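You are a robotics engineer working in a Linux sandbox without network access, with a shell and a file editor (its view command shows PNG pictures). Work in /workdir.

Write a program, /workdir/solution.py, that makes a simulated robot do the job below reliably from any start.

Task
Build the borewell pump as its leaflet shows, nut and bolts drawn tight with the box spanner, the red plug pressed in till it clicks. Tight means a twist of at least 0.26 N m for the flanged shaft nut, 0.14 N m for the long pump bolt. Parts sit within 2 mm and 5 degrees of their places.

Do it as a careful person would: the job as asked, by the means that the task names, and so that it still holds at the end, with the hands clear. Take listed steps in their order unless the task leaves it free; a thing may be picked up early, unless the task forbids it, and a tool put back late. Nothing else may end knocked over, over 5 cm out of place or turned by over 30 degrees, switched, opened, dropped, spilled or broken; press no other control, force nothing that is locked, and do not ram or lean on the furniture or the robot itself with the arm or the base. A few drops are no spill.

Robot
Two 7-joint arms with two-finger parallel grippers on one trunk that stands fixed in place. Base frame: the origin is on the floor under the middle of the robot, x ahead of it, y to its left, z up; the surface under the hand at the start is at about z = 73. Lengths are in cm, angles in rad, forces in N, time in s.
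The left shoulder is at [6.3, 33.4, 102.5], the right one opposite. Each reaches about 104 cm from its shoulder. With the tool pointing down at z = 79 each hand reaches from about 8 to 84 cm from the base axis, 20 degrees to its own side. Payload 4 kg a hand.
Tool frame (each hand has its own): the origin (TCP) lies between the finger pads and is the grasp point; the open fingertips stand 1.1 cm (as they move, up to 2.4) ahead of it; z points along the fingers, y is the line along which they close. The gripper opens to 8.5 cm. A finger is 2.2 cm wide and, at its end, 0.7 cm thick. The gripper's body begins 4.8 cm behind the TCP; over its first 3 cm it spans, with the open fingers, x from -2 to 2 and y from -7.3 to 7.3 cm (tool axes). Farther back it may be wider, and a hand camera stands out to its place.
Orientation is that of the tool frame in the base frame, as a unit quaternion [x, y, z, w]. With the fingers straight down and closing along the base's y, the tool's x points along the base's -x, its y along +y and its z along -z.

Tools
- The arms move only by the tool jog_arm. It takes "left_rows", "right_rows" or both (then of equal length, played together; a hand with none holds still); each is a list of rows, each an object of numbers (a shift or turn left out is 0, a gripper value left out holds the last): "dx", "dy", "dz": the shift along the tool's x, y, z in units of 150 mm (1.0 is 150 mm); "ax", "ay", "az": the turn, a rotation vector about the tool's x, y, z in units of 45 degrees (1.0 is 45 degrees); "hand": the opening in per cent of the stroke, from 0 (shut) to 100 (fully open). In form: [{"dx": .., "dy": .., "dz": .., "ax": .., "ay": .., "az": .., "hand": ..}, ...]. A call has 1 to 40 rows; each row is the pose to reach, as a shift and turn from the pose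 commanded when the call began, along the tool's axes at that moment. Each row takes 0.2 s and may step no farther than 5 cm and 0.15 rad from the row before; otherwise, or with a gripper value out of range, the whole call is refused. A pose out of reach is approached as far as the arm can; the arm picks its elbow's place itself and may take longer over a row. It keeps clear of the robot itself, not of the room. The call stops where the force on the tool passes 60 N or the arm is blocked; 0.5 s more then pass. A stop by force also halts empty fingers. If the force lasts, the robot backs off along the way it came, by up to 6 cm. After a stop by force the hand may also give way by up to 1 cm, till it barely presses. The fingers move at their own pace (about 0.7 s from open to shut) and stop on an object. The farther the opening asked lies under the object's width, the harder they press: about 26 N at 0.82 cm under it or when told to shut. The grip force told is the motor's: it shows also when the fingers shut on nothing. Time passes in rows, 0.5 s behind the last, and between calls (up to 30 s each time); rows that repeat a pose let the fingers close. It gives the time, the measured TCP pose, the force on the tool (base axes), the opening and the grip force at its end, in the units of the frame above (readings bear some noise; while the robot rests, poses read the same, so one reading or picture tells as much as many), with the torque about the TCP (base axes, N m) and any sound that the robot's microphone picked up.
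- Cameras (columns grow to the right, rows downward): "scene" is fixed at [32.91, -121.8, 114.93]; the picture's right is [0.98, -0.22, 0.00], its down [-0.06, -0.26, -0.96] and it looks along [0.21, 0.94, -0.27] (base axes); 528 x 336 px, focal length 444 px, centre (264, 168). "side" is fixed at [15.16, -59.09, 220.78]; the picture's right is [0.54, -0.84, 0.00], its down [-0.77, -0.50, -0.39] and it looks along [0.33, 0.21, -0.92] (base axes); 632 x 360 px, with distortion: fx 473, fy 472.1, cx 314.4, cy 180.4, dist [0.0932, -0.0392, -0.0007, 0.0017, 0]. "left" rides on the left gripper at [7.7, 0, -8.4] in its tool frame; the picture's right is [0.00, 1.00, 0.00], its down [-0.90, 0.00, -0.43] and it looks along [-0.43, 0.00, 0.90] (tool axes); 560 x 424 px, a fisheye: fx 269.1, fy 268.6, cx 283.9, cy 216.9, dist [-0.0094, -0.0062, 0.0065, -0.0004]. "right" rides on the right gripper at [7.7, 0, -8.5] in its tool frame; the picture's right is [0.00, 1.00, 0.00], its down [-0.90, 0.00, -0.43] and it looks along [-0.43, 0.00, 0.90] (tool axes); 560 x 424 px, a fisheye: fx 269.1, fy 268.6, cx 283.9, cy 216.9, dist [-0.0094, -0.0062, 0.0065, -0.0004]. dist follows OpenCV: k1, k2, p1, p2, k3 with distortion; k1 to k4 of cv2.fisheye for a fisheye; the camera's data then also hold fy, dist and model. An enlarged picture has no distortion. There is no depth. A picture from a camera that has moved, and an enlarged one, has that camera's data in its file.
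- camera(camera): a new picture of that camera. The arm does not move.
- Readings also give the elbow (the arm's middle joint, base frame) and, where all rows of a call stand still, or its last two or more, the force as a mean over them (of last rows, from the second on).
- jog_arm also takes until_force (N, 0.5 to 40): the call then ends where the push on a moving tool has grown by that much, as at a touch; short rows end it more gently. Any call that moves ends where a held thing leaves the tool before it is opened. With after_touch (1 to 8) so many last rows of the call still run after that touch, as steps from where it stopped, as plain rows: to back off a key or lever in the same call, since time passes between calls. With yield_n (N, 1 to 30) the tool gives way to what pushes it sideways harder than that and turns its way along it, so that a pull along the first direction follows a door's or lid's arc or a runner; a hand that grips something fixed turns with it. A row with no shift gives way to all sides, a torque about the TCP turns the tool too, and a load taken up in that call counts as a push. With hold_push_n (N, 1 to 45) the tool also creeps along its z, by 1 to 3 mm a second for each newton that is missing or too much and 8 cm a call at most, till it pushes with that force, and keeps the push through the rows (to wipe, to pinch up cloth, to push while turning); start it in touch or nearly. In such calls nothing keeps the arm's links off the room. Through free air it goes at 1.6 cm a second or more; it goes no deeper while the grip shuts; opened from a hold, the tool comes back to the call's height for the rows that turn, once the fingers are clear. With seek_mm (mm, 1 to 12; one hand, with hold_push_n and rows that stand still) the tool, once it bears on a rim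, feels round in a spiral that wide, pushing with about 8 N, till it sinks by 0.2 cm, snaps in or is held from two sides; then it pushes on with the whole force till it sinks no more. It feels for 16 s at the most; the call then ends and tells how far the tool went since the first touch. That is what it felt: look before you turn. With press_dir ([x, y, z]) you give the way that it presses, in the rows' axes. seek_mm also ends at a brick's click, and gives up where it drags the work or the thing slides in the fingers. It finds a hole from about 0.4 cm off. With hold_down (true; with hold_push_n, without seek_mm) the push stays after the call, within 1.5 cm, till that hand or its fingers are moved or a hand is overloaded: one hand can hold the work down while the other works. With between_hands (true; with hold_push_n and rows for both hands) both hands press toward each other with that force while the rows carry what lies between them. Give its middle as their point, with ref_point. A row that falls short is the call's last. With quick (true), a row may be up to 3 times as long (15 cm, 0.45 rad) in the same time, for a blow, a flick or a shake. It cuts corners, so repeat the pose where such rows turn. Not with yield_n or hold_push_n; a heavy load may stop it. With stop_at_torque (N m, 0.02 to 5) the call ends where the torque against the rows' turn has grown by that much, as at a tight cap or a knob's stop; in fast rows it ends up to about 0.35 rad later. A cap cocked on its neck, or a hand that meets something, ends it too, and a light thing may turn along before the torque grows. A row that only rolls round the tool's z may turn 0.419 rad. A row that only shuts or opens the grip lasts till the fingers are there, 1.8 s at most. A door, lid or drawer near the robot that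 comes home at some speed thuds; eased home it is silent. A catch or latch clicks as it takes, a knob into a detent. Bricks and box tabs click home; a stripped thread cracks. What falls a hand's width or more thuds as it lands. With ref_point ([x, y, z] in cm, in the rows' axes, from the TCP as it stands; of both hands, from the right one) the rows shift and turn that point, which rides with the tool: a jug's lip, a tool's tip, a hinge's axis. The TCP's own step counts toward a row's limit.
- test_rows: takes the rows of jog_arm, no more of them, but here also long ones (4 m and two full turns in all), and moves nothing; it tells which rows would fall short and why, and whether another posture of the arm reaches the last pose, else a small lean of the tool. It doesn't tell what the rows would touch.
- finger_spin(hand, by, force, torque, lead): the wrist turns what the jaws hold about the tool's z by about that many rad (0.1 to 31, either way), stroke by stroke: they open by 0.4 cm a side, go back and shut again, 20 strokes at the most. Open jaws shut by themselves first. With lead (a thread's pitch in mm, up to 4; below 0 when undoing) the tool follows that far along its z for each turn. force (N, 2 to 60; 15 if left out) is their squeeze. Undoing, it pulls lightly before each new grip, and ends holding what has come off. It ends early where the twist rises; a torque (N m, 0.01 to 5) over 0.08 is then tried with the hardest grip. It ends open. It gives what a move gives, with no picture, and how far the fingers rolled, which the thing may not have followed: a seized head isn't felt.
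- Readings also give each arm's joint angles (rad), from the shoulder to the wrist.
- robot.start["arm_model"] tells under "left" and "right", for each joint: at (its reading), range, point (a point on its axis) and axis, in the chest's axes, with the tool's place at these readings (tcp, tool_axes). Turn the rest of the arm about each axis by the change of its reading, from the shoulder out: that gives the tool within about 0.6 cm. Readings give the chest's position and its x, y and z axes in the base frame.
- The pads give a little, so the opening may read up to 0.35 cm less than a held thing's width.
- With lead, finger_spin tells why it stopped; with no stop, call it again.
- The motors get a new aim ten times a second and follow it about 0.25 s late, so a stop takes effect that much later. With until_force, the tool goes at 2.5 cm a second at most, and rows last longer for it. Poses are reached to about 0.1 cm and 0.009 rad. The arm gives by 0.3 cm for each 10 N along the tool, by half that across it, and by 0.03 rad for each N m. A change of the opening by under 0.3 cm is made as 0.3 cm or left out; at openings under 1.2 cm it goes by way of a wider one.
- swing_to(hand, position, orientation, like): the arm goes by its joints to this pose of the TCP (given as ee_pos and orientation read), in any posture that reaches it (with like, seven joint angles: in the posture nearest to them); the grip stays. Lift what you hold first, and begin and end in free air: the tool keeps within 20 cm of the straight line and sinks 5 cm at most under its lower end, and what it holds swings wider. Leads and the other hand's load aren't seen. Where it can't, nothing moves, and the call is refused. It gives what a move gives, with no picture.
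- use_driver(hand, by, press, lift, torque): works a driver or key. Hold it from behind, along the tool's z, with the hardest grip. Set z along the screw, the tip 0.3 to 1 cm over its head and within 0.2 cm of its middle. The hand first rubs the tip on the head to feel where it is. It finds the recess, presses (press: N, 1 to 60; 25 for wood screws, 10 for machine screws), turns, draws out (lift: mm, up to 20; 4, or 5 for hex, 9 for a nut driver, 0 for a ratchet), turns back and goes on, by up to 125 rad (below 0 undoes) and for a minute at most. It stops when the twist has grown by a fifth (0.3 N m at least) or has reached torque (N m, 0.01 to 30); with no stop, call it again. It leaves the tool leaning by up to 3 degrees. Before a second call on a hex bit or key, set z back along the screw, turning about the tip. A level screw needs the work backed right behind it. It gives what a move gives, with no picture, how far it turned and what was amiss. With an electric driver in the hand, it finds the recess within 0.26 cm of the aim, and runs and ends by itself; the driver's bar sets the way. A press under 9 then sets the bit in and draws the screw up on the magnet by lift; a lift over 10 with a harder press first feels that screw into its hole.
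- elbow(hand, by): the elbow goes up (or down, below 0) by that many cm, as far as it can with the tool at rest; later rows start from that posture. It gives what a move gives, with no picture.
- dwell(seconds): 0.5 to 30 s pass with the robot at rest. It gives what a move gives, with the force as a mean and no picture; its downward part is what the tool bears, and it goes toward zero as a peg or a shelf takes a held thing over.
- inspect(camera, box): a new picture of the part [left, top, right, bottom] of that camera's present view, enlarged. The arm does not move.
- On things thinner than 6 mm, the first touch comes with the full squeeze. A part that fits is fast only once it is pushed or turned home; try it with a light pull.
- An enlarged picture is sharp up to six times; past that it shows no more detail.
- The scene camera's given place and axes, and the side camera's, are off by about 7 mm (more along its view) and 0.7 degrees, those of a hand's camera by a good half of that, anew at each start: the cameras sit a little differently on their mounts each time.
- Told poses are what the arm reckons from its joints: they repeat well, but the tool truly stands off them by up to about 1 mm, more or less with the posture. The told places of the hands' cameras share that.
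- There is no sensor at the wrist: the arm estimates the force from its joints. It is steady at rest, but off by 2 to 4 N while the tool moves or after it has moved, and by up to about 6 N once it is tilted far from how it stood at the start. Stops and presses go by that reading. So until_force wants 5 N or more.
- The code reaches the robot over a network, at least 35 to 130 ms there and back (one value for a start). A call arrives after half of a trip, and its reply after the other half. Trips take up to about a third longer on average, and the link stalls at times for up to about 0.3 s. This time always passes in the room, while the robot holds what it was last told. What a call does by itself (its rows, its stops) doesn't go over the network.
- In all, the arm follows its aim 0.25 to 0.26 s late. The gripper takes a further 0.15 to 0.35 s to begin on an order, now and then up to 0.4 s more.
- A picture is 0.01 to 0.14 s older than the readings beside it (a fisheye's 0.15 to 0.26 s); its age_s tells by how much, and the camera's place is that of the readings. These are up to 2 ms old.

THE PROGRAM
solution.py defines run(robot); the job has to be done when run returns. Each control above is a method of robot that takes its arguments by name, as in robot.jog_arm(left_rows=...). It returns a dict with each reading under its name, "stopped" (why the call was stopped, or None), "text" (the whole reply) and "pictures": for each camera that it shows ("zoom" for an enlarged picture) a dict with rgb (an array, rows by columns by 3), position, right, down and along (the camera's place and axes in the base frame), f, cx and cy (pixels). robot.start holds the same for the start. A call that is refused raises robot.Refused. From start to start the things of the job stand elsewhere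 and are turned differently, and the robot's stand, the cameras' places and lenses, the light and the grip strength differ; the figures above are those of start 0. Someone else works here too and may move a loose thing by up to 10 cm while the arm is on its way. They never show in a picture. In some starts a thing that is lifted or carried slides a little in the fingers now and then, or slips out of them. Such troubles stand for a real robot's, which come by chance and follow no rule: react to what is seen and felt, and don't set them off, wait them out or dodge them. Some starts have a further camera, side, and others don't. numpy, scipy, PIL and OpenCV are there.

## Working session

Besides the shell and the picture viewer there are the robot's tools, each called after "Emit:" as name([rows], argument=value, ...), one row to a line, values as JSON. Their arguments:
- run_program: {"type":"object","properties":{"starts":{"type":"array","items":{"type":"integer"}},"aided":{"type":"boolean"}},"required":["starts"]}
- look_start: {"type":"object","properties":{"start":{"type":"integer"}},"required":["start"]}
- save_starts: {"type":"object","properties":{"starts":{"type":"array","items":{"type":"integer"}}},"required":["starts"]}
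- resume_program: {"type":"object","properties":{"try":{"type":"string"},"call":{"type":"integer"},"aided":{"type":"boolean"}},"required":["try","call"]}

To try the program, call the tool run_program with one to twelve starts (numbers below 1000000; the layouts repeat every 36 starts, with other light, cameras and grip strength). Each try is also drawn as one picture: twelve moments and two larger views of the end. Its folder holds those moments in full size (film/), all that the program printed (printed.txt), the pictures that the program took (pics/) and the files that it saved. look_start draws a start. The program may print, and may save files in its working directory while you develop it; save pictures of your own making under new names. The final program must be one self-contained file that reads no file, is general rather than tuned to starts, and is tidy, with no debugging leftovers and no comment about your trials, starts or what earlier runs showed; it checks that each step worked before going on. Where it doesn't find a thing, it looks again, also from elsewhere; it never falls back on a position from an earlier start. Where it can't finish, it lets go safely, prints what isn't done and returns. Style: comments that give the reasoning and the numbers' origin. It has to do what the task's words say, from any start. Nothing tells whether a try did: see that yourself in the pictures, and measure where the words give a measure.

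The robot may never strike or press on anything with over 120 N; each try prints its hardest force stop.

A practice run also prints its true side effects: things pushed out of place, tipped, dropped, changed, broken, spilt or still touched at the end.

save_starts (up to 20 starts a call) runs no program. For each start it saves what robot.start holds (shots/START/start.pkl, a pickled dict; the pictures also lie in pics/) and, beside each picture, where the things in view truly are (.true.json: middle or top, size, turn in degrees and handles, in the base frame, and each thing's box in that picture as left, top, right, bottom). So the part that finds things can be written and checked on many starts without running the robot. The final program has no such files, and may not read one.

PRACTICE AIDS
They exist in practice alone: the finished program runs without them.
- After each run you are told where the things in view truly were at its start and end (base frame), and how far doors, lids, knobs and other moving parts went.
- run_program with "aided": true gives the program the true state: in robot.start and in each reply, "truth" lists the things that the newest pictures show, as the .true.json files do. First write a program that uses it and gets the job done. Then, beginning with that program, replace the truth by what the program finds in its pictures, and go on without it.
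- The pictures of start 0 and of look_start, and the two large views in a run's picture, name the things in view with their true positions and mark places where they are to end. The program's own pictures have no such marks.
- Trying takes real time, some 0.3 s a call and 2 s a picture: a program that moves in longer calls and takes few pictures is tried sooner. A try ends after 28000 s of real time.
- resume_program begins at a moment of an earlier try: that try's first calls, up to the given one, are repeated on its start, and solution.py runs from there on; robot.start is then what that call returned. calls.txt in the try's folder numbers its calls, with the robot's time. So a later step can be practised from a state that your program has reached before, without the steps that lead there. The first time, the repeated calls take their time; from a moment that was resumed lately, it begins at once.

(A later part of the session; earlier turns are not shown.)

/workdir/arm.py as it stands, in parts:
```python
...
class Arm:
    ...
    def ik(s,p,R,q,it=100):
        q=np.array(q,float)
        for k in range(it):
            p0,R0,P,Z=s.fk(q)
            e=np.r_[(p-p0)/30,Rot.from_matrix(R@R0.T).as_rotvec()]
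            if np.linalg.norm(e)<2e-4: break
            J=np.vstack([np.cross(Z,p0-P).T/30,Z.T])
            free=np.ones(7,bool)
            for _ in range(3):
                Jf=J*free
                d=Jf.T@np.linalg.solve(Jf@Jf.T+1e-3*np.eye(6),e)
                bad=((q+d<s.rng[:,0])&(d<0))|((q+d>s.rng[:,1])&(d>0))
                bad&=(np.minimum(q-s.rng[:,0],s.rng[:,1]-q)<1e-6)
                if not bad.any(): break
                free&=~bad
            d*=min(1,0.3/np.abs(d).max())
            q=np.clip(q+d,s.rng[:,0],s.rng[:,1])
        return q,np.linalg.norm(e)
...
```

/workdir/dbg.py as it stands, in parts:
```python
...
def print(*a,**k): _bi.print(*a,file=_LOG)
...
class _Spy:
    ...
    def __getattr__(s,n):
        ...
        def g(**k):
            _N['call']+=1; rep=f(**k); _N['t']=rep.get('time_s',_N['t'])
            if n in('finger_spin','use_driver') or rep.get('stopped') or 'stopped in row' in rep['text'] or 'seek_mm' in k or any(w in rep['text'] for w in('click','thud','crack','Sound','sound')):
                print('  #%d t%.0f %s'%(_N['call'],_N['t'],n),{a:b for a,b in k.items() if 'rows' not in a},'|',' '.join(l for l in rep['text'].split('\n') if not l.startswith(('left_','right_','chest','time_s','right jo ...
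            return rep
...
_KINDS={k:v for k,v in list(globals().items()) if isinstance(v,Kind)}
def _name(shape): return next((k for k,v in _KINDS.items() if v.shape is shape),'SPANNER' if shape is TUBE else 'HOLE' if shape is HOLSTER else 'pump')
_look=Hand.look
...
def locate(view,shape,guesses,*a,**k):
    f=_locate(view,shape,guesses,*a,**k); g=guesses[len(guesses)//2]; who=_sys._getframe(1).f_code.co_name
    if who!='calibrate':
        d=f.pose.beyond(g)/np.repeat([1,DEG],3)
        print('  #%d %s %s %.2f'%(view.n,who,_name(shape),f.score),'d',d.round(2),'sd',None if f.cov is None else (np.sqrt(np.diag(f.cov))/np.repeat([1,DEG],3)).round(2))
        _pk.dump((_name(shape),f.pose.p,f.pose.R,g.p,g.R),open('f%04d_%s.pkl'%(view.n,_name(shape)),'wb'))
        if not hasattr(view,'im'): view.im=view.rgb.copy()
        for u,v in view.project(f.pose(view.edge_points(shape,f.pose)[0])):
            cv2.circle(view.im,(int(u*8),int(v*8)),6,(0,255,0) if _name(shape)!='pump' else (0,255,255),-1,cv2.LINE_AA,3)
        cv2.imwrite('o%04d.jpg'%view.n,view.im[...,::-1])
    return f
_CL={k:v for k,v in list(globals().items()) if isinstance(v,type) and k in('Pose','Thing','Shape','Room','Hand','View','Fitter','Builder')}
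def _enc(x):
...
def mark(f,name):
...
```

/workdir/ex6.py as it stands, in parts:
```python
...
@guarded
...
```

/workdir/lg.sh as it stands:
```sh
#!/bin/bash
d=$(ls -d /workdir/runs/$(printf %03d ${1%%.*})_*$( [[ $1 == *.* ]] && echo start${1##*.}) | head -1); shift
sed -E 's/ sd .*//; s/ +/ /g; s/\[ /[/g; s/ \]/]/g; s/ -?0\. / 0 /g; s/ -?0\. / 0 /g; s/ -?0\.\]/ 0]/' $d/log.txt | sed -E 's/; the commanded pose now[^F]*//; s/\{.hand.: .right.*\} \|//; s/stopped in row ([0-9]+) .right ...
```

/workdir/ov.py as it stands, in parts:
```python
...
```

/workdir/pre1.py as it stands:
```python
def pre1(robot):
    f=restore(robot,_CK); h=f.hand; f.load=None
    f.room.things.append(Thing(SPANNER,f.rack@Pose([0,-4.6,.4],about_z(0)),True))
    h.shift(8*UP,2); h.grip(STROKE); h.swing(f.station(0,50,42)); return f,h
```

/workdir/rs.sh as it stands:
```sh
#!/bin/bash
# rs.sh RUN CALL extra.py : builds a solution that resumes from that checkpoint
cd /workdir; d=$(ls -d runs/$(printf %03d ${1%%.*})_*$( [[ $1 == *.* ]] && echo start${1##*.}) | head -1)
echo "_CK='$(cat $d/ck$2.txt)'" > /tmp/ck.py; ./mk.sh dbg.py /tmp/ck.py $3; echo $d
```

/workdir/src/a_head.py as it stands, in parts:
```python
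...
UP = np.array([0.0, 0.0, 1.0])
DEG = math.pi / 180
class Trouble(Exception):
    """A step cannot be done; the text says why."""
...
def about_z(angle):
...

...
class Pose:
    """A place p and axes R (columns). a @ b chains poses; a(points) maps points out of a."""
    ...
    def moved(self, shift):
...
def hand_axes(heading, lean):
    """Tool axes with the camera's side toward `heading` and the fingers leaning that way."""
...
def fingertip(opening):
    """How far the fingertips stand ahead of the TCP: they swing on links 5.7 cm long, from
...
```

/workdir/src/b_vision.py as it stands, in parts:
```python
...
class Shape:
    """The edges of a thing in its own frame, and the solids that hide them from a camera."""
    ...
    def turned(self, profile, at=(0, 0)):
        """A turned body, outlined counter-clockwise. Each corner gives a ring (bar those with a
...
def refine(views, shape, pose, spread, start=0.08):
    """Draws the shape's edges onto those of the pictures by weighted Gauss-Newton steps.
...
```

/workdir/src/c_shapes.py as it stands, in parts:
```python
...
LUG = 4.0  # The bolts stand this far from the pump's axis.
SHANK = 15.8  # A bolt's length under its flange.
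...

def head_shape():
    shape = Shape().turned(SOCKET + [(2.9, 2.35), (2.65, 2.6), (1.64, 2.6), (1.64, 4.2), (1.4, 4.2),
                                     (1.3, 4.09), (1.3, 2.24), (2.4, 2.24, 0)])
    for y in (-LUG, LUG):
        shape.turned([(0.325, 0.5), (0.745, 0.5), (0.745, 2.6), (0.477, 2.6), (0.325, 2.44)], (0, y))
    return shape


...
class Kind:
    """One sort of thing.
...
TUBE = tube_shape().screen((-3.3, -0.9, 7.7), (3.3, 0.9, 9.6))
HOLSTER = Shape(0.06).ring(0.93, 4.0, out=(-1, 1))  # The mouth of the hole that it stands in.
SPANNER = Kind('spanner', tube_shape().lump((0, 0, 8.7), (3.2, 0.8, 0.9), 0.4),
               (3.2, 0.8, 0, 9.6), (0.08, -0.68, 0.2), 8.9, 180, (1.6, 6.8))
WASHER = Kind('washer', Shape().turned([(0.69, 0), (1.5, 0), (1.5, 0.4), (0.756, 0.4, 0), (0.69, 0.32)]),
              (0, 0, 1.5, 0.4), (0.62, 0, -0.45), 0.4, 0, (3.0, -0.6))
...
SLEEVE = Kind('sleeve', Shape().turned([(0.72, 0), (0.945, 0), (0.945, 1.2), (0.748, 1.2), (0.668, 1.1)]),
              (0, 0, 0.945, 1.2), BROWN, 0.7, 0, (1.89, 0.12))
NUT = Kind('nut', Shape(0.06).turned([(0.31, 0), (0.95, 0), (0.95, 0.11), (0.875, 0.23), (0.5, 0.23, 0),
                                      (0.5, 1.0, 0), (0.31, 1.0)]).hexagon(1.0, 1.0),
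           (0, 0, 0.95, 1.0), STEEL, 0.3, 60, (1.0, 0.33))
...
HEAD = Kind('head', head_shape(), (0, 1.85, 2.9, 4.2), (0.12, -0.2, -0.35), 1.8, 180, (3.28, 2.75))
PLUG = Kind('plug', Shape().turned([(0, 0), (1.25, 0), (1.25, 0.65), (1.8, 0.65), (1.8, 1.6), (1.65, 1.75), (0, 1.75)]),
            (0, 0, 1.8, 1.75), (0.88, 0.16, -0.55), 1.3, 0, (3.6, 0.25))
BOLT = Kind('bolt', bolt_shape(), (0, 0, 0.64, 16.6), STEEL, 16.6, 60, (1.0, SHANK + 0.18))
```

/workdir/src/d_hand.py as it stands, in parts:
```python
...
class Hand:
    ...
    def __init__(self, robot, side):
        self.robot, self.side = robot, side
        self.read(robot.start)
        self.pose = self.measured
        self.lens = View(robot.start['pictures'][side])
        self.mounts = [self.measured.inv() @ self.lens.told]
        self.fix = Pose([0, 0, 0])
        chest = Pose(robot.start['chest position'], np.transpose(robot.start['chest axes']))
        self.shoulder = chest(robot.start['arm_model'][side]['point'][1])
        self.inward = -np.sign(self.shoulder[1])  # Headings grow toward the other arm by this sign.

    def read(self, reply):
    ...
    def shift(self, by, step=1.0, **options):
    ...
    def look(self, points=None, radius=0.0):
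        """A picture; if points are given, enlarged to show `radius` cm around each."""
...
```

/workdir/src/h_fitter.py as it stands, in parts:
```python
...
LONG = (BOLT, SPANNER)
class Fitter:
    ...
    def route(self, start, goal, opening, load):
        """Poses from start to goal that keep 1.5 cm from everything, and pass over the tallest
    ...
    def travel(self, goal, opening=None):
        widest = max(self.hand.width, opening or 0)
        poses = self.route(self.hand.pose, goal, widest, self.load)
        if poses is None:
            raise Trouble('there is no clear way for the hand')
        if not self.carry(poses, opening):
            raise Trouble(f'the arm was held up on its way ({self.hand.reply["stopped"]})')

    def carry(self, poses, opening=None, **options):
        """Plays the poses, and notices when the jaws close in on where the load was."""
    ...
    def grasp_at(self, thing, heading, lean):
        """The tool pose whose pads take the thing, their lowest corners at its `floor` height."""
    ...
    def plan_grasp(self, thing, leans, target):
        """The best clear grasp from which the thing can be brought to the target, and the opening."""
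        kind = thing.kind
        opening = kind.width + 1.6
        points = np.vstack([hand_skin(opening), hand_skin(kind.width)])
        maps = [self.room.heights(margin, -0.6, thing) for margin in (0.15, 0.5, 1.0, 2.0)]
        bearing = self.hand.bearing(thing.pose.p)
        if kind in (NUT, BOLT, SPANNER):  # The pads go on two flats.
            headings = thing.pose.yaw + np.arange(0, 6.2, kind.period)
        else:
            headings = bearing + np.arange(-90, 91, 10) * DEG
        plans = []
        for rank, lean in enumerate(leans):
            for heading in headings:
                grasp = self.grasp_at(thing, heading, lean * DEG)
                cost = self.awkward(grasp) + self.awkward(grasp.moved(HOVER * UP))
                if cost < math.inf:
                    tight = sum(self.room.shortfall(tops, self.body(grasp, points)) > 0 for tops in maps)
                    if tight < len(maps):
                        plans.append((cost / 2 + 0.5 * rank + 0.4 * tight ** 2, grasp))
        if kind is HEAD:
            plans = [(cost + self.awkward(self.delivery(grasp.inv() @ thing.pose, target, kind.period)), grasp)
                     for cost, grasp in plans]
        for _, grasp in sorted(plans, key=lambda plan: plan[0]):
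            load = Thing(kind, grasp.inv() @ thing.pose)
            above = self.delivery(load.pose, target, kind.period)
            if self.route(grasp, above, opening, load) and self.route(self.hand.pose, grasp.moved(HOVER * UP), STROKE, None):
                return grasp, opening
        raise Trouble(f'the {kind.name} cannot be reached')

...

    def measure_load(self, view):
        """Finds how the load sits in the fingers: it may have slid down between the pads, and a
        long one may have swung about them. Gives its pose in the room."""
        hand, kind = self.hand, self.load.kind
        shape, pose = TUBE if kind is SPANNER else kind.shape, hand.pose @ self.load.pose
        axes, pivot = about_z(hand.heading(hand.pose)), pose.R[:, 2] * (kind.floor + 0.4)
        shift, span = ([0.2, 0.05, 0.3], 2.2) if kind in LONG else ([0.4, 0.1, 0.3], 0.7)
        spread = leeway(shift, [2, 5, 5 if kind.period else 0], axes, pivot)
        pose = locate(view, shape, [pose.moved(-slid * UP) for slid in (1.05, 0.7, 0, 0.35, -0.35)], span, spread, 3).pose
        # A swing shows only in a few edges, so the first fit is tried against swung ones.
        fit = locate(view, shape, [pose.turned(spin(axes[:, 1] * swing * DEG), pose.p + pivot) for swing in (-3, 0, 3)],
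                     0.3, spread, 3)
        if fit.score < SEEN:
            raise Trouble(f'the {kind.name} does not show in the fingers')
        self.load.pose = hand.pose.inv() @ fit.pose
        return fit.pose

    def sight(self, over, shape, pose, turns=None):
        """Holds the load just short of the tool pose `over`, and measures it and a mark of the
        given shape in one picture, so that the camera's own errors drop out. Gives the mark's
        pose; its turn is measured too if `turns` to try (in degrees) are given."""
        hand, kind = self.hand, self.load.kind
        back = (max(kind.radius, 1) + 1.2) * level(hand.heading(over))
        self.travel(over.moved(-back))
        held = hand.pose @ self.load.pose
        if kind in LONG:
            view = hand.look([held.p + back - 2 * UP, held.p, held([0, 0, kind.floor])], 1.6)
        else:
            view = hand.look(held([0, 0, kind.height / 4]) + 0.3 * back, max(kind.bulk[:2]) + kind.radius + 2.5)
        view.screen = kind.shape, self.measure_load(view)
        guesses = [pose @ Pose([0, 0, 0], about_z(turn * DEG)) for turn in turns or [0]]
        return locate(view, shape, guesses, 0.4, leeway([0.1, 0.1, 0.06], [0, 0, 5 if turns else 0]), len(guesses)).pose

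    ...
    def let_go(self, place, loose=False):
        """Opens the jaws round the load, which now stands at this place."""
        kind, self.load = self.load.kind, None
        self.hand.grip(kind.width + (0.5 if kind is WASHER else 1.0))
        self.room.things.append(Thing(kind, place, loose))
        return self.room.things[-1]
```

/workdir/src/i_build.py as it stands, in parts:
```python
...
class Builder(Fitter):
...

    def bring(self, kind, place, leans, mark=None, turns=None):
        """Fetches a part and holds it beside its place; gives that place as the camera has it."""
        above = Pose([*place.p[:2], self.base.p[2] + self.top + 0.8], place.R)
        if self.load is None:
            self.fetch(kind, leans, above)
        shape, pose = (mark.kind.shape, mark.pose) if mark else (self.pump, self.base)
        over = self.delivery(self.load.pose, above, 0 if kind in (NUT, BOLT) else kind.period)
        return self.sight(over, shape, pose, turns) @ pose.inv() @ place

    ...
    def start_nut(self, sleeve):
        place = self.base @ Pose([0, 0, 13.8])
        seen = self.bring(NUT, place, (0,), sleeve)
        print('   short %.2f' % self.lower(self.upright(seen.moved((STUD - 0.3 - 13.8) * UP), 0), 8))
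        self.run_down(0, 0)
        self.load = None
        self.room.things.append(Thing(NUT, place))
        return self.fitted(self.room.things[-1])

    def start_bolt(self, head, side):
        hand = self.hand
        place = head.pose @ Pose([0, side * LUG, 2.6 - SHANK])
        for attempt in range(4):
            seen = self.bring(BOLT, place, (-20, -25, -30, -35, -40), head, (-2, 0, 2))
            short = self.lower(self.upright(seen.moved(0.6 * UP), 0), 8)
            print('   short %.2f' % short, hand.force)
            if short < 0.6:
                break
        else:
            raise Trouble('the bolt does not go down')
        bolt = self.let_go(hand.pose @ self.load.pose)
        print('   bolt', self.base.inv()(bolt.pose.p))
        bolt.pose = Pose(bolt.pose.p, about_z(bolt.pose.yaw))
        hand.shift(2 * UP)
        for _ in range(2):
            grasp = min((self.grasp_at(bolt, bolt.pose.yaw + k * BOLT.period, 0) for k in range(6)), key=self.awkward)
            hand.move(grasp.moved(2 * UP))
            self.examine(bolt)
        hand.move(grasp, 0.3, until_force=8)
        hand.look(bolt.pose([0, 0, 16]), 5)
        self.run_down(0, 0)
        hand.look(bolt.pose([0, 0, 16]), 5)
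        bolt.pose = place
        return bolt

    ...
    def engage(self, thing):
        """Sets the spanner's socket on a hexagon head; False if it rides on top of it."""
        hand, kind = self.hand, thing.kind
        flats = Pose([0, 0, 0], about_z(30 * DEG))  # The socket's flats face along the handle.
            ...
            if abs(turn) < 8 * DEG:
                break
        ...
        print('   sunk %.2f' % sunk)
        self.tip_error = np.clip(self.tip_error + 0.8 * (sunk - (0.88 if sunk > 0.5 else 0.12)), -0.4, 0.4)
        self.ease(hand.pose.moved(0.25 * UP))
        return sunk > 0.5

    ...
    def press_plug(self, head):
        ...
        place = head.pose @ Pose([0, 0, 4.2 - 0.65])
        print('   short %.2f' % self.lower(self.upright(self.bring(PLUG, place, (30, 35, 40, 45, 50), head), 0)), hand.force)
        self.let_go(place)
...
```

```bash
cd /workdir && python3 - <<'E'
def sub(p,a,b,n=1):
    s=open(p).read(); assert s.count(a)>=1,(p,a); open(p,'w').write(s.replace(a,b) if n==0 else s.replace(a,b,n))
sub('src/h_fitter.py','''        if kind in LONG:
            view = hand.look([held.p + back - 2 * UP, held.p, held([0, 0, kind.floor])], 1.6)
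        else:
            view = hand.look(held([0, 0, kind.height / 4]) + 0.3 * back, max(kind.bulk[:2]) + kind.radius + 2.5)
        view.screen = kind.shape, self.measure_load(view)
''','''        if kind in LONG:  # One picture for its whole length, and a sharper one for its tip and the mark.
            views = [hand.look([held.p, held([0, 0, kind.floor])], 2.0),
                     hand.look([held.p + back - 2.4 * UP, held.p + back, held([0, 0, 1.5])], 1.5)]
        else:
            views = [hand.look(held([0, 0, kind.height / 4]) + 0.3 * back, max(kind.bulk[:2]) + kind.radius + 2.5)]
        view = views[-1]
        view.screen = kind.shape, self.measure_load(views)
''')
sub('src/h_fitter.py','def measure_load(self, view):','def measure_load(self, views):')
sub('src/h_fitter.py','''        hand, kind = self.hand, self.load.kind
        shape, pose = TUBE''','''        hand, kind, view = self.hand, self.load.kind, views[0]
        shape, pose = TUBE''')
sub('src/h_fitter.py','''                     0.3, spread, 3)
''','''                     0.3, spread, 3)
        fit = refine(views, shape, fit.pose, spread, 0.06)
''')
sub('src/c_shapes.py','''def head_shape():''','''HEAD_LUG = [(0.325, 0.5), (0.745, 0.5), (0.745, 2.6), (0.477, 2.6), (0.325, 2.44)]


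def head_shape():''')
sub('src/c_shapes.py','''shape.turned([(0.325, 0.5), (0.745, 0.5), (0.745, 2.6), (0.477, 2.6), (0.325, 2.44)], (0, y))''','shape.turned(HEAD_LUG, (0, y))')
sub('src/c_shapes.py','''PLUG = Kind(''','''EYE = Shape(0.04).turned(HEAD_LUG)
PLUG = Kind(''')
sub('src/i_build.py','''def bring(self, kind, place, leans, mark=None, turns=None):''','def bring(self, kind, place, leans, mark=None):')
sub('src/i_build.py','''        shape, pose = (mark.kind.shape, mark.pose) if mark else (self.pump, self.base)''','        shape, pose = mark or (self.pump, self.base)')
sub('src/i_build.py','self.sight(over, shape, pose, turns) @','self.sight(over, shape, pose) @')
sub('src/i_build.py','(0,), sleeve)','(0,), (SLEEVE.shape, sleeve.pose))')
sub('src/i_build.py','head, (-2, 0, 2))','(EYE, head.pose @ Pose([0, side * LUG, 0])))')
sub('src/i_build.py','(30, 35, 40, 45, 50), head)','(30, 35, 40, 45, 50), (HEAD.shape, head.pose))')
sub('src/d_hand.py','''                self.pose = self.measured
                return False''','''                if not halted and 'hold_push_n' not in options: print('   OFF', off, self.joints, reply['text'].split('\\n')[:2], reply['text'].split('\\n')[-2:])
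                self.pose = self.measured
                return False''')
sub('src/h_fitter.py','''        poses = self.route(self.hand.pose, goal, widest, self.load)
        if poses is None:
            raise Trouble('there is no clear way for the hand')
        if not self.carry(poses, opening):
            raise Trouble(f'the arm was held up on its way ({self.hand.reply["stopped"]})')
''','''        for _ in range(3):
            poses = self.route(self.hand.pose, goal, widest, self.load)
            if poses is None:
                raise Trouble('there is no clear way for the hand')
            if self.carry(poses, opening):
                return
        raise Trouble('the arm is held up on its way')
''')
sub('dbg.py',"'HOLE' if shape is HOLSTER else","'HOLE' if shape is HOLSTER else 'EYE' if shape is EYE else")
sub('dbg.py',"if who!='calibrate':","if who!='calibrate' and not (who=='measure_load' and len(guesses)==3):")
sub('dbg.py',"('click','thud','crack','Sound','sound')","('heard',)")
E
cat pre1.py ex6.py > /tmp/e.py && ./rs.sh 19 243 /tmp/e.py
```

```text
1482 solution.py
runs/019_start7
```

Emit:
resume_program(try="019_start7", call=243)

```text
start 7: the program ran to its end; ended at 935 s after 61 calls; force stops 0; side effects: none; picture: runs/043_start7/film.png
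truly, at the start (base frame, cm): fibre thrust washer middle [63.7, -3.8, 74.7], turned -90.0 degrees; black stage impeller middle [64.7, 12.1, 74.0], turned 105.0 degrees; cream diffuser bowl middle [60.8, -40.7, 74.2], turned -102.0 degrees; black stage impeller middle [66.9, -17.1, 74.0], turned 158.0 degrees; cream diffuser bowl middle [70.9, -27.1, 74.2], turned 176.0 degrees; black stage impeller middle [51.8, -38.5, 74.0], turned 42.0 degrees; cream diffuser bowl middle [69.4, -40.6, 74.2], turned -176.0 degrees; black stage impeller middle [41.2, -29.0, 74.0], turned -38.0 degrees; cream diffuser bowl middle [51.0, -62.2, 74.2], turned 0.0 degrees; bronze shaft sleeve middle [46.5, -4.6, 73.6], turned 11.0 degrees; grey valve body middle [73.4, -61.7, 74.9], turned -15.0 degrees; blue valve poppet middle [41.8, 3.2, 74.3], turned 63.0 degrees; brass discharge head middle [49.5, -49.7, 75.1], turned -76.0 degrees; flanged shaft nut middle [63.6, -8.4, 74.7], turned -95.0 degrees; long pump bolt middle [71.8, 4.5, 81.7], turned -90.0 degrees; long pump bolt middle [72.2, 0.4, 81.7], turned -90.0 degrees
truly, at the end (base frame, cm): cream diffuser bowl middle [57.6, -25.0, 80.8], turned -87.0 degrees; cream diffuser bowl middle [57.6, -25.0, 84.8], turned -179.0 degrees; cream diffuser bowl middle [57.6, -25.0, 82.8], turned -162.0 degrees; cream diffuser bowl middle [57.6, -25.0, 78.8], turned 41.0 degrees; bronze shaft sleeve middle [57.5, -25.0, 86.2], turned -17.0 degrees; grey valve body middle [57.6, -24.9, 87.5], turned 15.0 degrees; blue valve poppet middle [41.8, 3.2, 74.3], turned 63.0 degrees; brass discharge head middle [57.6, -24.9, 91.1], turned -89.0 degrees; flanged shaft nut middle [57.5, -25.0, 87.3], turned 29.0 degrees; long pump bolt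 middle [71.8, 4.5, 81.7], turned -90.0 degrees; long pump bolt middle [57.5, -21.0, 84.5], turned -168.0 degrees; red dust plug middle [36.7, -45.8, 73.9], turned 15.0 degrees; yellow box spanner middle [72.0, -6.1, 78.2], turned 0.0 degrees; borewell pump leaflet middle [88.0, -21.9, 86.3], turned -89.0 degrees
EXC Trouble('the thread does not take')
```

```bash
cd /workdir && W=500 ./lg.sh 43 . 200 | grep -v 'File\|measure_load\|examine\|finger_spin\| z ' | sed -n '/== head/,$p'
```

```text
== head at call 277 t 789
 #288 sight EYE 0.73 d [0.14 0.06 0 0 0 0]
 #291 t831 jog_arm {'until_force': 8} | STOP r19 force F [-0.1, -0.9, -1.5] T [0.01, -0.27, 0.09] w 1.0
 short 0.41 [-0.1 -0.9 -1.5]
 bolt [0.265 4.229 3.709]
Traceback (most recent call last):
<run_path>.Trouble: the thread does not take
```

```bash
cd /workdir && W=300 ./lg.sh 43 . 200 | grep -v 'File' | sed -n '/== head/,/Trace/p'; python3 ov.py 43 420 286 288 296 299 302r 305r 2>&1 | tail -1; ls runs/043_start7 | grep '^v' | tr '\n' ' '
```

```text
== head at call 277 t 789
 #280 examine BOLT 0.63 d [-0.12 0 -0.02 -1.25 1.42 -0.26]
 #286 measure_load BOLT 0.62 d [0.6 -0.72 0.12 -2.71 -2.33 -0.14]
 #288 sight EYE 0.73 d [0.14 0.06 0 0 0 0]
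 #291 t831 jog_arm {'until_force': 8} | STOP r19 force F [-0.1, -0.9, -1.5] T [0.01, -0.27, 0.09] w 1.0
 short 0.41 [-0.1 -0.9 -1.5]
 bolt [0.265 4.229 3.709]
 #296 examine BOLT 0.58 d [-0.18 0.05 -0.06 0.29 0.77 0.43]
 #299 examine BOLT 0.59 d [0.01 0 -0.07 0.21 -0.05 0.03]
 #303 t907 finger_spin  fingers rolled: 17.104 strokes: 6 F [-2.3, -0.1, -1.9] T [-0.03, -0.47, 0.1] w 1.6
 z [57.55 -20.94 94.9] -3.018
 #304 t935 finger_spin  fingers rolled: 2.077 strokes: 2 stopped: the grip shut on nothing F [-1.4, 0.7, -1.3] T [-0.02, -0.2, 0.18] w 0.0
 z [57.55 -21.08 95.18] -1.431
Traceback (most recent call last):
FileNotFoundError: [Errno 2] No such file or directory: '/workdir/runs/043_start7/v0305.pkl'
v0250.pkl v0256.pkl v0262.pkl v0265.pkl v0271.pkl v0277.pkl v0280.pkl v0286.pkl v0288.pkl v0296.pkl v0299.pkl v0302.pkl 
```

```bash
cd /workdir && python3 ov.py 43 420 286 288 296 299 302r 280
```

```text
(no output)
```

View /workdir/v/a.png

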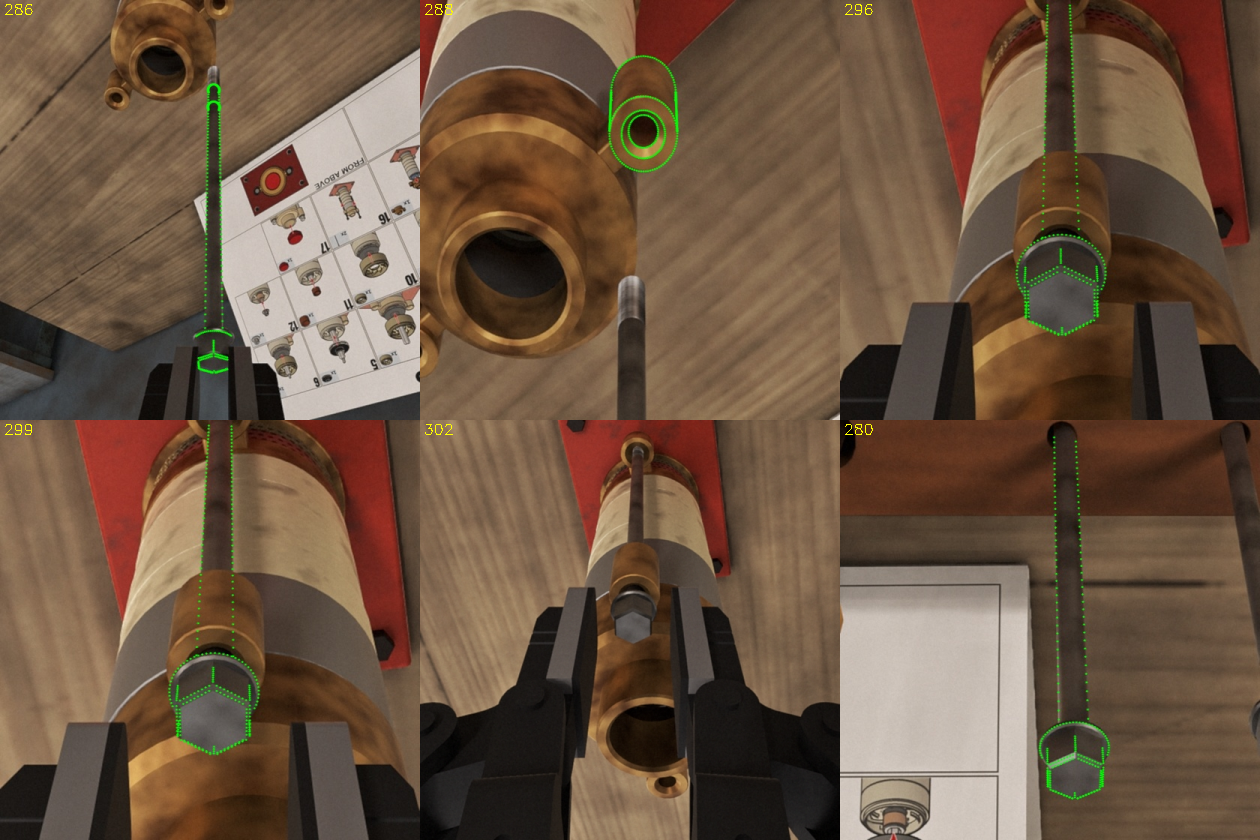

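```bash
cd /workdir && python3 - <<'E'
def sub(p,a,b,n=1):
    s=open(p).read(); assert s.count(a)>=1,(p,a); open(p,'w').write(s.replace(a,b) if n==0 else s.replace(a,b,n))
sub('src/i_build.py',"bolt.pose = Pose(bolt.pose.p, about_z(bolt.pose.yaw))","bolt.pose = Pose(seen.p + 0.65 * UP, about_z(bolt.pose.yaw))")
sub('src/i_build.py',"(0.88 if sunk > 0.5 else 0.12)","((0.88 if kind is NUT else 0.8) if sunk > 0.45 else 0.12)")
sub('src/i_build.py',"return sunk > 0.5","return sunk > 0.45")
s=open('dbg.py').read()
s=s.replace("if who!='calibrate' and not (who=='measure_load' and len(guesses)==3):","if who not in('calibrate','measure_load'): _show(view,shape,f,g,who)\n    return f\n_refine=refine\ndef refine(views,shape,*a,**k):\n    f=_refine(views,shape,*a,**k); fr=_sys._getframe(1)\n    if fr.f_code.co_name=='measure_load':\n        me=fr.f_locals['self']\n        for v in views: _show(v,shape,f,me.hand.pose@me.load.pose,'held' if v is views[0] else None)\n    return f\ndef _show(view,shape,f,g,who):\n    if 1:")
s=s.replace("        print('  #%d %s %s %.2f'","        if who: print('  #%d %s %s %.2f'").replace("view.im[...,::-1])\n    return f\n","view.im[...,::-1])\n")
open('dbg.py','w').write(s)
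E
cat pre1.py ex6.py > /tmp/e.py && ./rs.sh 19 243 /tmp/e.py
```

```text
1491 solution.py
runs/019_start7
```

Emit:
resume_program(try="019_start7", call=243)

```text
start 7: the program ran to its end; ended at 1307 s after 203 calls; force stops 0; side effects: none; picture: runs/044_start7/film.png
truly, at the start (base frame, cm): fibre thrust washer middle [63.7, -3.8, 74.7], turned -90.0 degrees; black stage impeller middle [64.7, 12.1, 74.0], turned 105.0 degrees; cream diffuser bowl middle [60.8, -40.7, 74.2], turned -102.0 degrees; black stage impeller middle [66.9, -17.1, 74.0], turned 158.0 degrees; cream diffuser bowl middle [70.9, -27.1, 74.2], turned 176.0 degrees; black stage impeller middle [51.8, -38.5, 74.0], turned 42.0 degrees; cream diffuser bowl middle [69.4, -40.6, 74.2], turned -176.0 degrees; black stage impeller middle [41.2, -29.0, 74.0], turned -38.0 degrees; cream diffuser bowl middle [51.0, -62.2, 74.2], turned 0.0 degrees; bronze shaft sleeve middle [46.5, -4.6, 73.6], turned 11.0 degrees; grey valve body middle [73.4, -61.7, 74.9], turned -15.0 degrees; blue valve poppet middle [41.8, 3.2, 74.3], turned 63.0 degrees; brass discharge head middle [49.5, -49.7, 75.1], turned -76.0 degrees; flanged shaft nut middle [63.6, -8.4, 74.7], turned -95.0 degrees; long pump bolt middle [71.8, 4.5, 81.7], turned -90.0 degrees; long pump bolt middle [72.2, 0.4, 81.7], turned -90.0 degrees
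truly, at the end (base frame, cm): cream diffuser bowl middle [57.6, -25.0, 80.8], turned -87.0 degrees; cream diffuser bowl middle [57.6, -25.0, 84.8], turned -179.0 degrees; cream diffuser bowl middle [57.5, -25.0, 82.8], turned -162.0 degrees; cream diffuser bowl middle [57.5, -25.0, 78.8], turned 41.0 degrees; bronze shaft sleeve middle [57.5, -25.0, 86.2], turned -17.0 degrees; grey valve body middle [57.5, -24.9, 87.5], turned 16.0 degrees; blue valve poppet middle [41.8, 3.2, 74.3], turned 63.0 degrees; brass discharge head middle [57.5, -24.9, 91.1], turned -89.0 degrees; flanged shaft nut middle [57.5, -25.0, 87.3], turned 29.0 degrees; long pump bolt middle [70.5, -27.8, 73.5], turned 50.0 degrees; long pump bolt middle [57.5, -21.0, 84.2], turned -158.0 degrees; red dust plug middle [36.7, -45.8, 73.9], turned 15.0 degrees; borewell pump leaflet middle [88.0, -21.9, 86.3], turned -89.0 degrees; yellow box spanner middle [72.0, -6.1, 78.2], turned 0.0 degrees
EXC Trouble('the bolt could not be found and taken')
```

```bash
cd /workdir && W=500 ./lg.sh 44 . 200 | grep -v 'File\|examine\|finger_spin\| z ' | sed -n '/== head/,$p'
```

```text
== head at call 277 t 788
 #286 held BOLT 0.68 d [-0.02 -0.05 0.14 -0.67 -0.53 -0.64]
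 #288 sight EYE 0.70 d [0. 0.1 0 0 0 0]
 short 0.42 [-2.3 -0.2 2.7]
 bolt [0.001 4.103 3.297]
 #315 t1042 jog_arm {} | heard: thud, thud STOP r26 the held thing left the tool; the commanded pose is now the measured one F [-2.3, -2.2, -2.2] T [0.11, -0.59, 0.17] w 0.0
SLIP bolt [-9.789 -25.206 38.502]
Traceback (most recent call last):
<run_path>.Trouble: the bolt could not be found and taken
```

```bash
cd /workdir && python3 - <<'E'
def sub(p,a,b,n=1):
    s=open(p).read(); assert s.count(a)>=1,(p,a); open(p,'w').write(s.replace(a,b) if n==0 else s.replace(a,b,n))
sub('src/c_shapes.py',"(1.0, SHANK + 0.18))","(1.28, SHANK - 0.75))")
sub('src/h_fitter.py',"if kind in (NUT, BOLT, SPANNER):","if kind in (NUT, SPANNER):")
sub('src/h_fitter.py',"headings = bearing + np.arange(-90, 91, 10) * DEG","headings = bearing + np.arange(-160, 161, 10) * DEG")
sub('src/h_fitter.py',"(0.5 if kind is WASHER else 1.0)","(0.6 if kind in (WASHER, BOLT) else 1.0)")
sub('src/h_fitter.py',"pose.R[:, 2] * (kind.floor + 0.4)","pose.R[:, 2] * (kind.floor + 0.7)")
sub('src/i_build.py',"seen.moved(0.6 * UP), 0), 8)","seen.moved(0.95 * UP), 0), 8)")
sub('src/i_build.py',"if short < 0.6:","if short < 0.25:")
sub('src/i_build.py',"grasp = min((self.grasp_at(bolt, bolt.pose.yaw + k * BOLT.period, 0) for k in range(6)), key=self.awkward)",
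"grasp = min((Pose(bolt.pose([0, 0, SHANK + 0.2 + fingertip(1.0)]), hand_axes(bolt.pose.yaw + k * BOLT.period, 0))\n                         for k in range(6)), key=self.awkward)")
sub('src/i_build.py',"hand.shift(2 * UP)","hand.shift(3 * UP)")
E
cat t4.py; cat pre1.py ex6.py > /tmp/e.py && ./rs.sh 19 243 /tmp/e.py
```

```text
from t3 import *
f=offline(0); r=f.robot; b=Pose([57.5,-25,73]); rack=b@Pose([14.52,23.53,0])
def scene(ly=-27,lx=79.3):
    f.room.things=[Thing(BASE,b),Thing(RACK,rack),Thing(TRAY,b@Pose([6.2,19,0])),Thing(LEAFLET,Pose([lx,ly,73])),Thing(SPANNER,rack@Pose([0,-4.7,0]))]+[Thing(BOLT,rack@Pose([0,y,.4])) for y in (1.7,6.2)]
scene(); M=(0.15,0.5,1.0,1.5,2.0); maps=[f.room.heights(m,-.6) for m in M]
H={'R':f.hand,'L':Hand(r,'left')}
if __name__=='__main__':
  for kind,x,y in ((SLEEVE,79.2,6.7),(IMPELLER,76.7,13.9),(SLEEVE,89,3.1),(POPPET,84.2,-.4),(IMPELLER,81.2,-.1),(POPPET,77.5,10.9),(SLEEVE,77.4,1.2),(SLEEVE,75,14.8),(IMPELLER,79.1,10.3),(IMPELLER,80.7,7.8),(IMPELLER,82.4,2.1),(IMPELLER,87.3,8),(SLEEVE,81.7,-1),(IMPELLER,79,-1),(SLEEVE,77,-3),(SLEEVE,91,-2)):
    th=Thing(kind,Pose([x,y,73])); pts=np.vstack([hand_skin(kind.width+1.6),hand_skin(kind.width)]); out=''
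    for n,h in H.items():
        f.hand=h; best={}
        for lean in range(10,71,5):
            for hd in range(-110,111,5):
                g=f.grasp_at(th,hd*DEG,lean*DEG)
                if h.bend(g) is None or h.bend(g.moved(3*UP)) is None: continue
                P=f.body(g,pts); ok=0
                for m,t in zip(M,maps):
                    if f.room.shortfall(t,P)>0: break
                    ok=m
                if ok: best.setdefault(ok,[]).append((lean,hd))
        out+=' | '+n+' '+' '.join('%.1f:%d%s'%(m,len(best[m]),best[m][0]) for m in sorted(best)[::-1][:2])
    print(kind.name[:4],x,y,out)
1492 solution.py
runs/019_start7
```

Emit:
resume_program(try="019_start7", call=243)

```text
start 7: the program ran to its end; ended at 1378 s after 180 calls; force stops 0; side effects: bw spanner is still touched; picture: runs/045_start7/film.png
truly, at the start (base frame, cm): fibre thrust washer middle [63.7, -3.8, 74.7], turned -90.0 degrees; black stage impeller middle [64.7, 12.1, 74.0], turned 105.0 degrees; cream diffuser bowl middle [60.8, -40.7, 74.2], turned -102.0 degrees; black stage impeller middle [66.9, -17.1, 74.0], turned 158.0 degrees; cream diffuser bowl middle [70.9, -27.1, 74.2], turned 176.0 degrees; black stage impeller middle [51.8, -38.5, 74.0], turned 42.0 degrees; cream diffuser bowl middle [69.4, -40.6, 74.2], turned -176.0 degrees; black stage impeller middle [41.2, -29.0, 74.0], turned -38.0 degrees; cream diffuser bowl middle [51.0, -62.2, 74.2], turned 0.0 degrees; bronze shaft sleeve middle [46.5, -4.6, 73.6], turned 11.0 degrees; grey valve body middle [73.4, -61.7, 74.9], turned -15.0 degrees; blue valve poppet middle [41.8, 3.2, 74.3], turned 63.0 degrees; brass discharge head middle [49.5, -49.7, 75.1], turned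 -76.0 degrees; flanged shaft nut middle [63.6, -8.4, 74.7], turned -95.0 degrees; long pump bolt middle [71.8, 4.5, 81.7], turned -90.0 degrees; long pump bolt middle [72.2, 0.4, 81.7], turned -90.0 degrees
truly, at the end (base frame, cm): cream diffuser bowl middle [57.5, -25.0, 80.8], turned -87.0 degrees; cream diffuser bowl middle [57.5, -25.0, 84.8], turned -179.0 degrees; cream diffuser bowl middle [57.5, -25.0, 82.8], turned -162.0 degrees; cream diffuser bowl middle [57.5, -25.0, 78.8], turned 41.0 degrees; bronze shaft sleeve middle [57.5, -25.0, 86.2], turned -17.0 degrees; grey valve body middle [57.5, -24.9, 87.5], turned 15.0 degrees; blue valve poppet middle [41.8, 3.2, 74.3], turned 63.0 degrees; brass discharge head middle [57.5, -25.0, 91.1], turned -90.0 degrees; flanged shaft nut middle [57.5, -25.0, 87.3], turned 29.0 degrees; long pump bolt middle [57.5, -29.0, 84.2], turned -177.0 degrees; long pump bolt middle [57.5, -21.0, 84.2], turned 121.0 degrees; red dust plug middle [36.7, -45.8, 73.9], turned 15.0 degrees; yellow box spanner middle [57.5, -21.0, 97.7], turned -62.0 degrees; borewell pump leaflet middle [88.0, -21.9, 86.3], turned -89.0 degrees
```

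```bash
cd /workdir && W=500 ./lg.sh 45 . 200 | grep -v 'File\|finger_spin\| z ' | sed -n '/== head/,$p'
```

```text
== head at call 277 t 789
 #280 examine BOLT 0.67 d [-0.11 -0.01 -0.01 -1.24 1.49 0.02]
 #284 t809 jog_arm {} | STOP r5 the held thing left the tool; the commanded pose is now the measured one F [-1.2, -0.8, -2.2] T [0.01, -0.49, 0.05] w 0.33
SLIP bolt [-0.05 0.253 23.272]
 #289 examine BOLT 0.67 d [-0.09 0.1 -0.04 3.75 1.17 -10.16]
 #295 held BOLT 0.68 d [0.19 -0.28 -0.09 -0.61 -0.25 -0.26]
 #297 sight EYE 0.70 d [0.04 0.04 0 0 0 0]
 short 0.07 [0.5 -0.6 -2.2]
 bolt [0.042 4.04 3.647]
 #305 examine BOLT 0.61 d [0.05 0.16 0.04 0.79 -0.3 -0.94]
 #308 examine BOLT 0.60 d [0.01 0.02 0.05 -0.02 0 0.28]
 #320 examine BOLT 0.67 d [-0.05 -0.02 -0.05 1.32 -1.24 -0.32]
 #326 held BOLT 0.65 d [-0.01 -0.12 -0.02 -0.29 0.11 -0.21]
 #328 sight EYE 0.62 d [0.04 0.04 0.01 0 0 0]
 short 0.06 [-1.9 -0.4 -3.2]
 bolt [0.043 -3.955 3.66]
 #336 examine BOLT 0.47 d [-0.01 -0.03 0.06 0 -0.12 0.55]
 #339 examine BOLT 0.45 d [-0.07 -0.12 0.06 -0.51 0.4 0.23]
== bolts at call 347 t 1266
 #350 examine SPANNER 0.60 d [-0.05 -0.04 -0.01 0 0 -0.21]
B1
 #356 held SPANNER 0.74 d [-0.05 -0.03 0.09 -0.44 -0.19 0.18]
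 #358 sight BOLT 0.48 d [0.03 -0.03 0.01 0 0 -28.16]
 #361 held SPANNER 0.73 d [0.01 0 -0.02 0.07 0.01 -0.03]
 #363 sight BOLT 0.44 d [0.03 -0.02 0.03 0 0 1.73]
 sunk 0.55
 turn 8 lag 0.6 T 0.24 w 1.6 grip 22.9 []
 turn 16 lag 0.7 T 0.38 w 1.6 grip 23.0 []
 turn 24 lag 0.5 T 0.39 w 1.6 grip 22.7 []
 turn 32 lag 0.8 T 0.50 w 1.6 grip 22.4 []
 turn 40 lag 1.3 T 0.39 w 1.65 grip 22.5 []
 turn 48 lag 0.9 T 0.55 w 1.65 grip 23.4 []
 turn 56 lag 1.2 T 0.64 w 1.65 grip 23.1 []
 back T -0.22 1.6
 OFF [-0.154 0.129 -1.43 0.009 0.011 -0.005] [0.307 0.651 -0.216 1.112 0.431 1.552 1.073] ['time_s: 1315.1', 'left_ee_pos: [42.24, 42.48, 112.46]'] ['chest position: [0.05, 0.0, 102.49]', 'chest axes: [[1.0, 0.0, -0.0003], [0.0, 1.0, 0.0], [0.0003, 0.0, 1.0]]']
B2
 OFF [0.111 -0.073 0.915 -0.01 -0.008 0.003] [-0.119 0.389 -0.449 1.494 0.478 1.084 2.157] ['time_s: 1318.3', 'left_ee_pos: [42.22, 42.49, 112.47]'] ['chest position: [0.03, 0.0, 102.49]', 'chest axes: [[1.0, 0.0, -0.0001], [0.0, 1.0, 0.0], [0.0001, 0.0, 1.0]]']
 #380 held SPANNER 0.72 d [0.03 0.12 -0.21 0.53 -0.58 -0.25]
 #382 sight BOLT 0.49 d [0.03 -0.04 0.02 0 0 -7.14]
 sunk 0.72
 turn 8 lag 0.0 T 0.16 w 1.6 grip 22.9 []
 turn 16 lag 0.0 T 0.09 w 1.6 grip 22.6 []
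 turn 24 lag 0.2 T 0.14 w 1.6 grip 22.5 []
 turn 32 lag 0.4 T 0.16 w 1.6 grip 23.0 []
 turn 40 lag 0.3 T 0.24 w 1.6 grip 22.5 []
 turn 48 lag 0.6 T 0.38 w 1.6 grip 22.9 []
 turn 56 lag 0.3 T 0.41 w 1.6 grip 22.5 []
 turn 64 lag 0.4 T 0.43 w 1.6 grip 22.6 []
 turn 72 lag 0.5 T 0.49 w 1.6 grip 22.7 []
 turn 80 lag 0.7 T 0.51 w 1.6 grip 22.9 []
 turn 88 lag 0.6 T 0.37 w 1.6 grip 23.0 []
 turn 96 lag 0.9 T 0.67 w 1.65 grip 23.1 []
 back T -0.16 1.6
 OFF [-0.016 0.003 -1.42 0.004 0.013 -0.005] [0.197 0.677 -0.115 1.049 0.349 1.637 0.942] ['time_s: 1347.1', 'left_ee_pos: [42.25, 42.47, 112.46]'] ['chest position: [0.06, -0.01, 102.49]', 'chest axes: [[1.0, 0.0, -0.0004], [0.0, 1.0, 0.0002], [0.0004, -0.0002, 1.0]]']
B1
 OFF [-0.039 -0.045 0.81 0.002 0.001 0] [0.195 0.517 -0.321 1.265 0.503 1.377 1.587] ['time_s: 1350.4', 'left_ee_pos: [42.21, 42.48, 112.47]'] ['chest position: [0.02, 0.0, 102.49]', 'chest axes: [[1.0, 0.0, 0.0], [0.0, 1.0, 0.0], [0.0, 0.0, 1.0]]']
 #404 held SPANNER 0.71 d [-0.08 0.09 -0.15 0.62 0.56 -0.12]
 #406 sight BOLT 0.50 d [0.03 -0.03 0.01 0 0 19.98]
 #409 held SPANNER 0.75 d [-0.01 0.01 0.02 -0.06 -0.06 -0.01]
 #411 sight BOLT 0.48 d [0.01 -0.02 0.02 0 0 -0.23]
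 sunk 0.78
 turn 8 lag 0.4 T -0.03 w 1.6 grip 22.8 []
 turn 16 lag 1.6 T 0.81 w 1.73 grip 24.5 []
 turn 24 lag 1.9 T 0.81 w 1.85 grip 24.9 []
 turn 32 lag 1.8 T 0.94 w 1.95 grip 25.0 []
 turn 40 lag 1.9 T 1.04 w 2.2 grip 24.3 []
 OFF [-0.014 0.028 -0.3 0.008 -0.006 0.039] [0.321 0.625 -0.211 1.155 0.456 1.51 1.143] ['time_s: 1375.1', 'left_ee_pos: [42.2, 42.48, 112.48]'] ['chest position: [0.01, 0.0, 102.49]', 'chest axes: [[1.0, 0.0, 0.0001], [0.0, 1.0, 0.0], [-0.0001, 0.0, 1.0]]']
 turn 48 lag 2.2 T 1.03 w 2.4 grip 25.0 []
 OFF [0.025 -0.022 -0.31 -0.001 0.011 -0.039] [0.271 0.548 -0.291 1.302 0.518 1.365 1.421] ['time_s: 1376.5', 'left_ee_pos: [42.22, 42.49, 112.46]'] ['chest position: [0.02, 0.0, 102.49]', 'chest axes: [[1.0, 0.0, 0.0], [0.0, 1.0, 0.0], [0.0, 0.0, 1.0]]']
 back T 0.12 1.6
```

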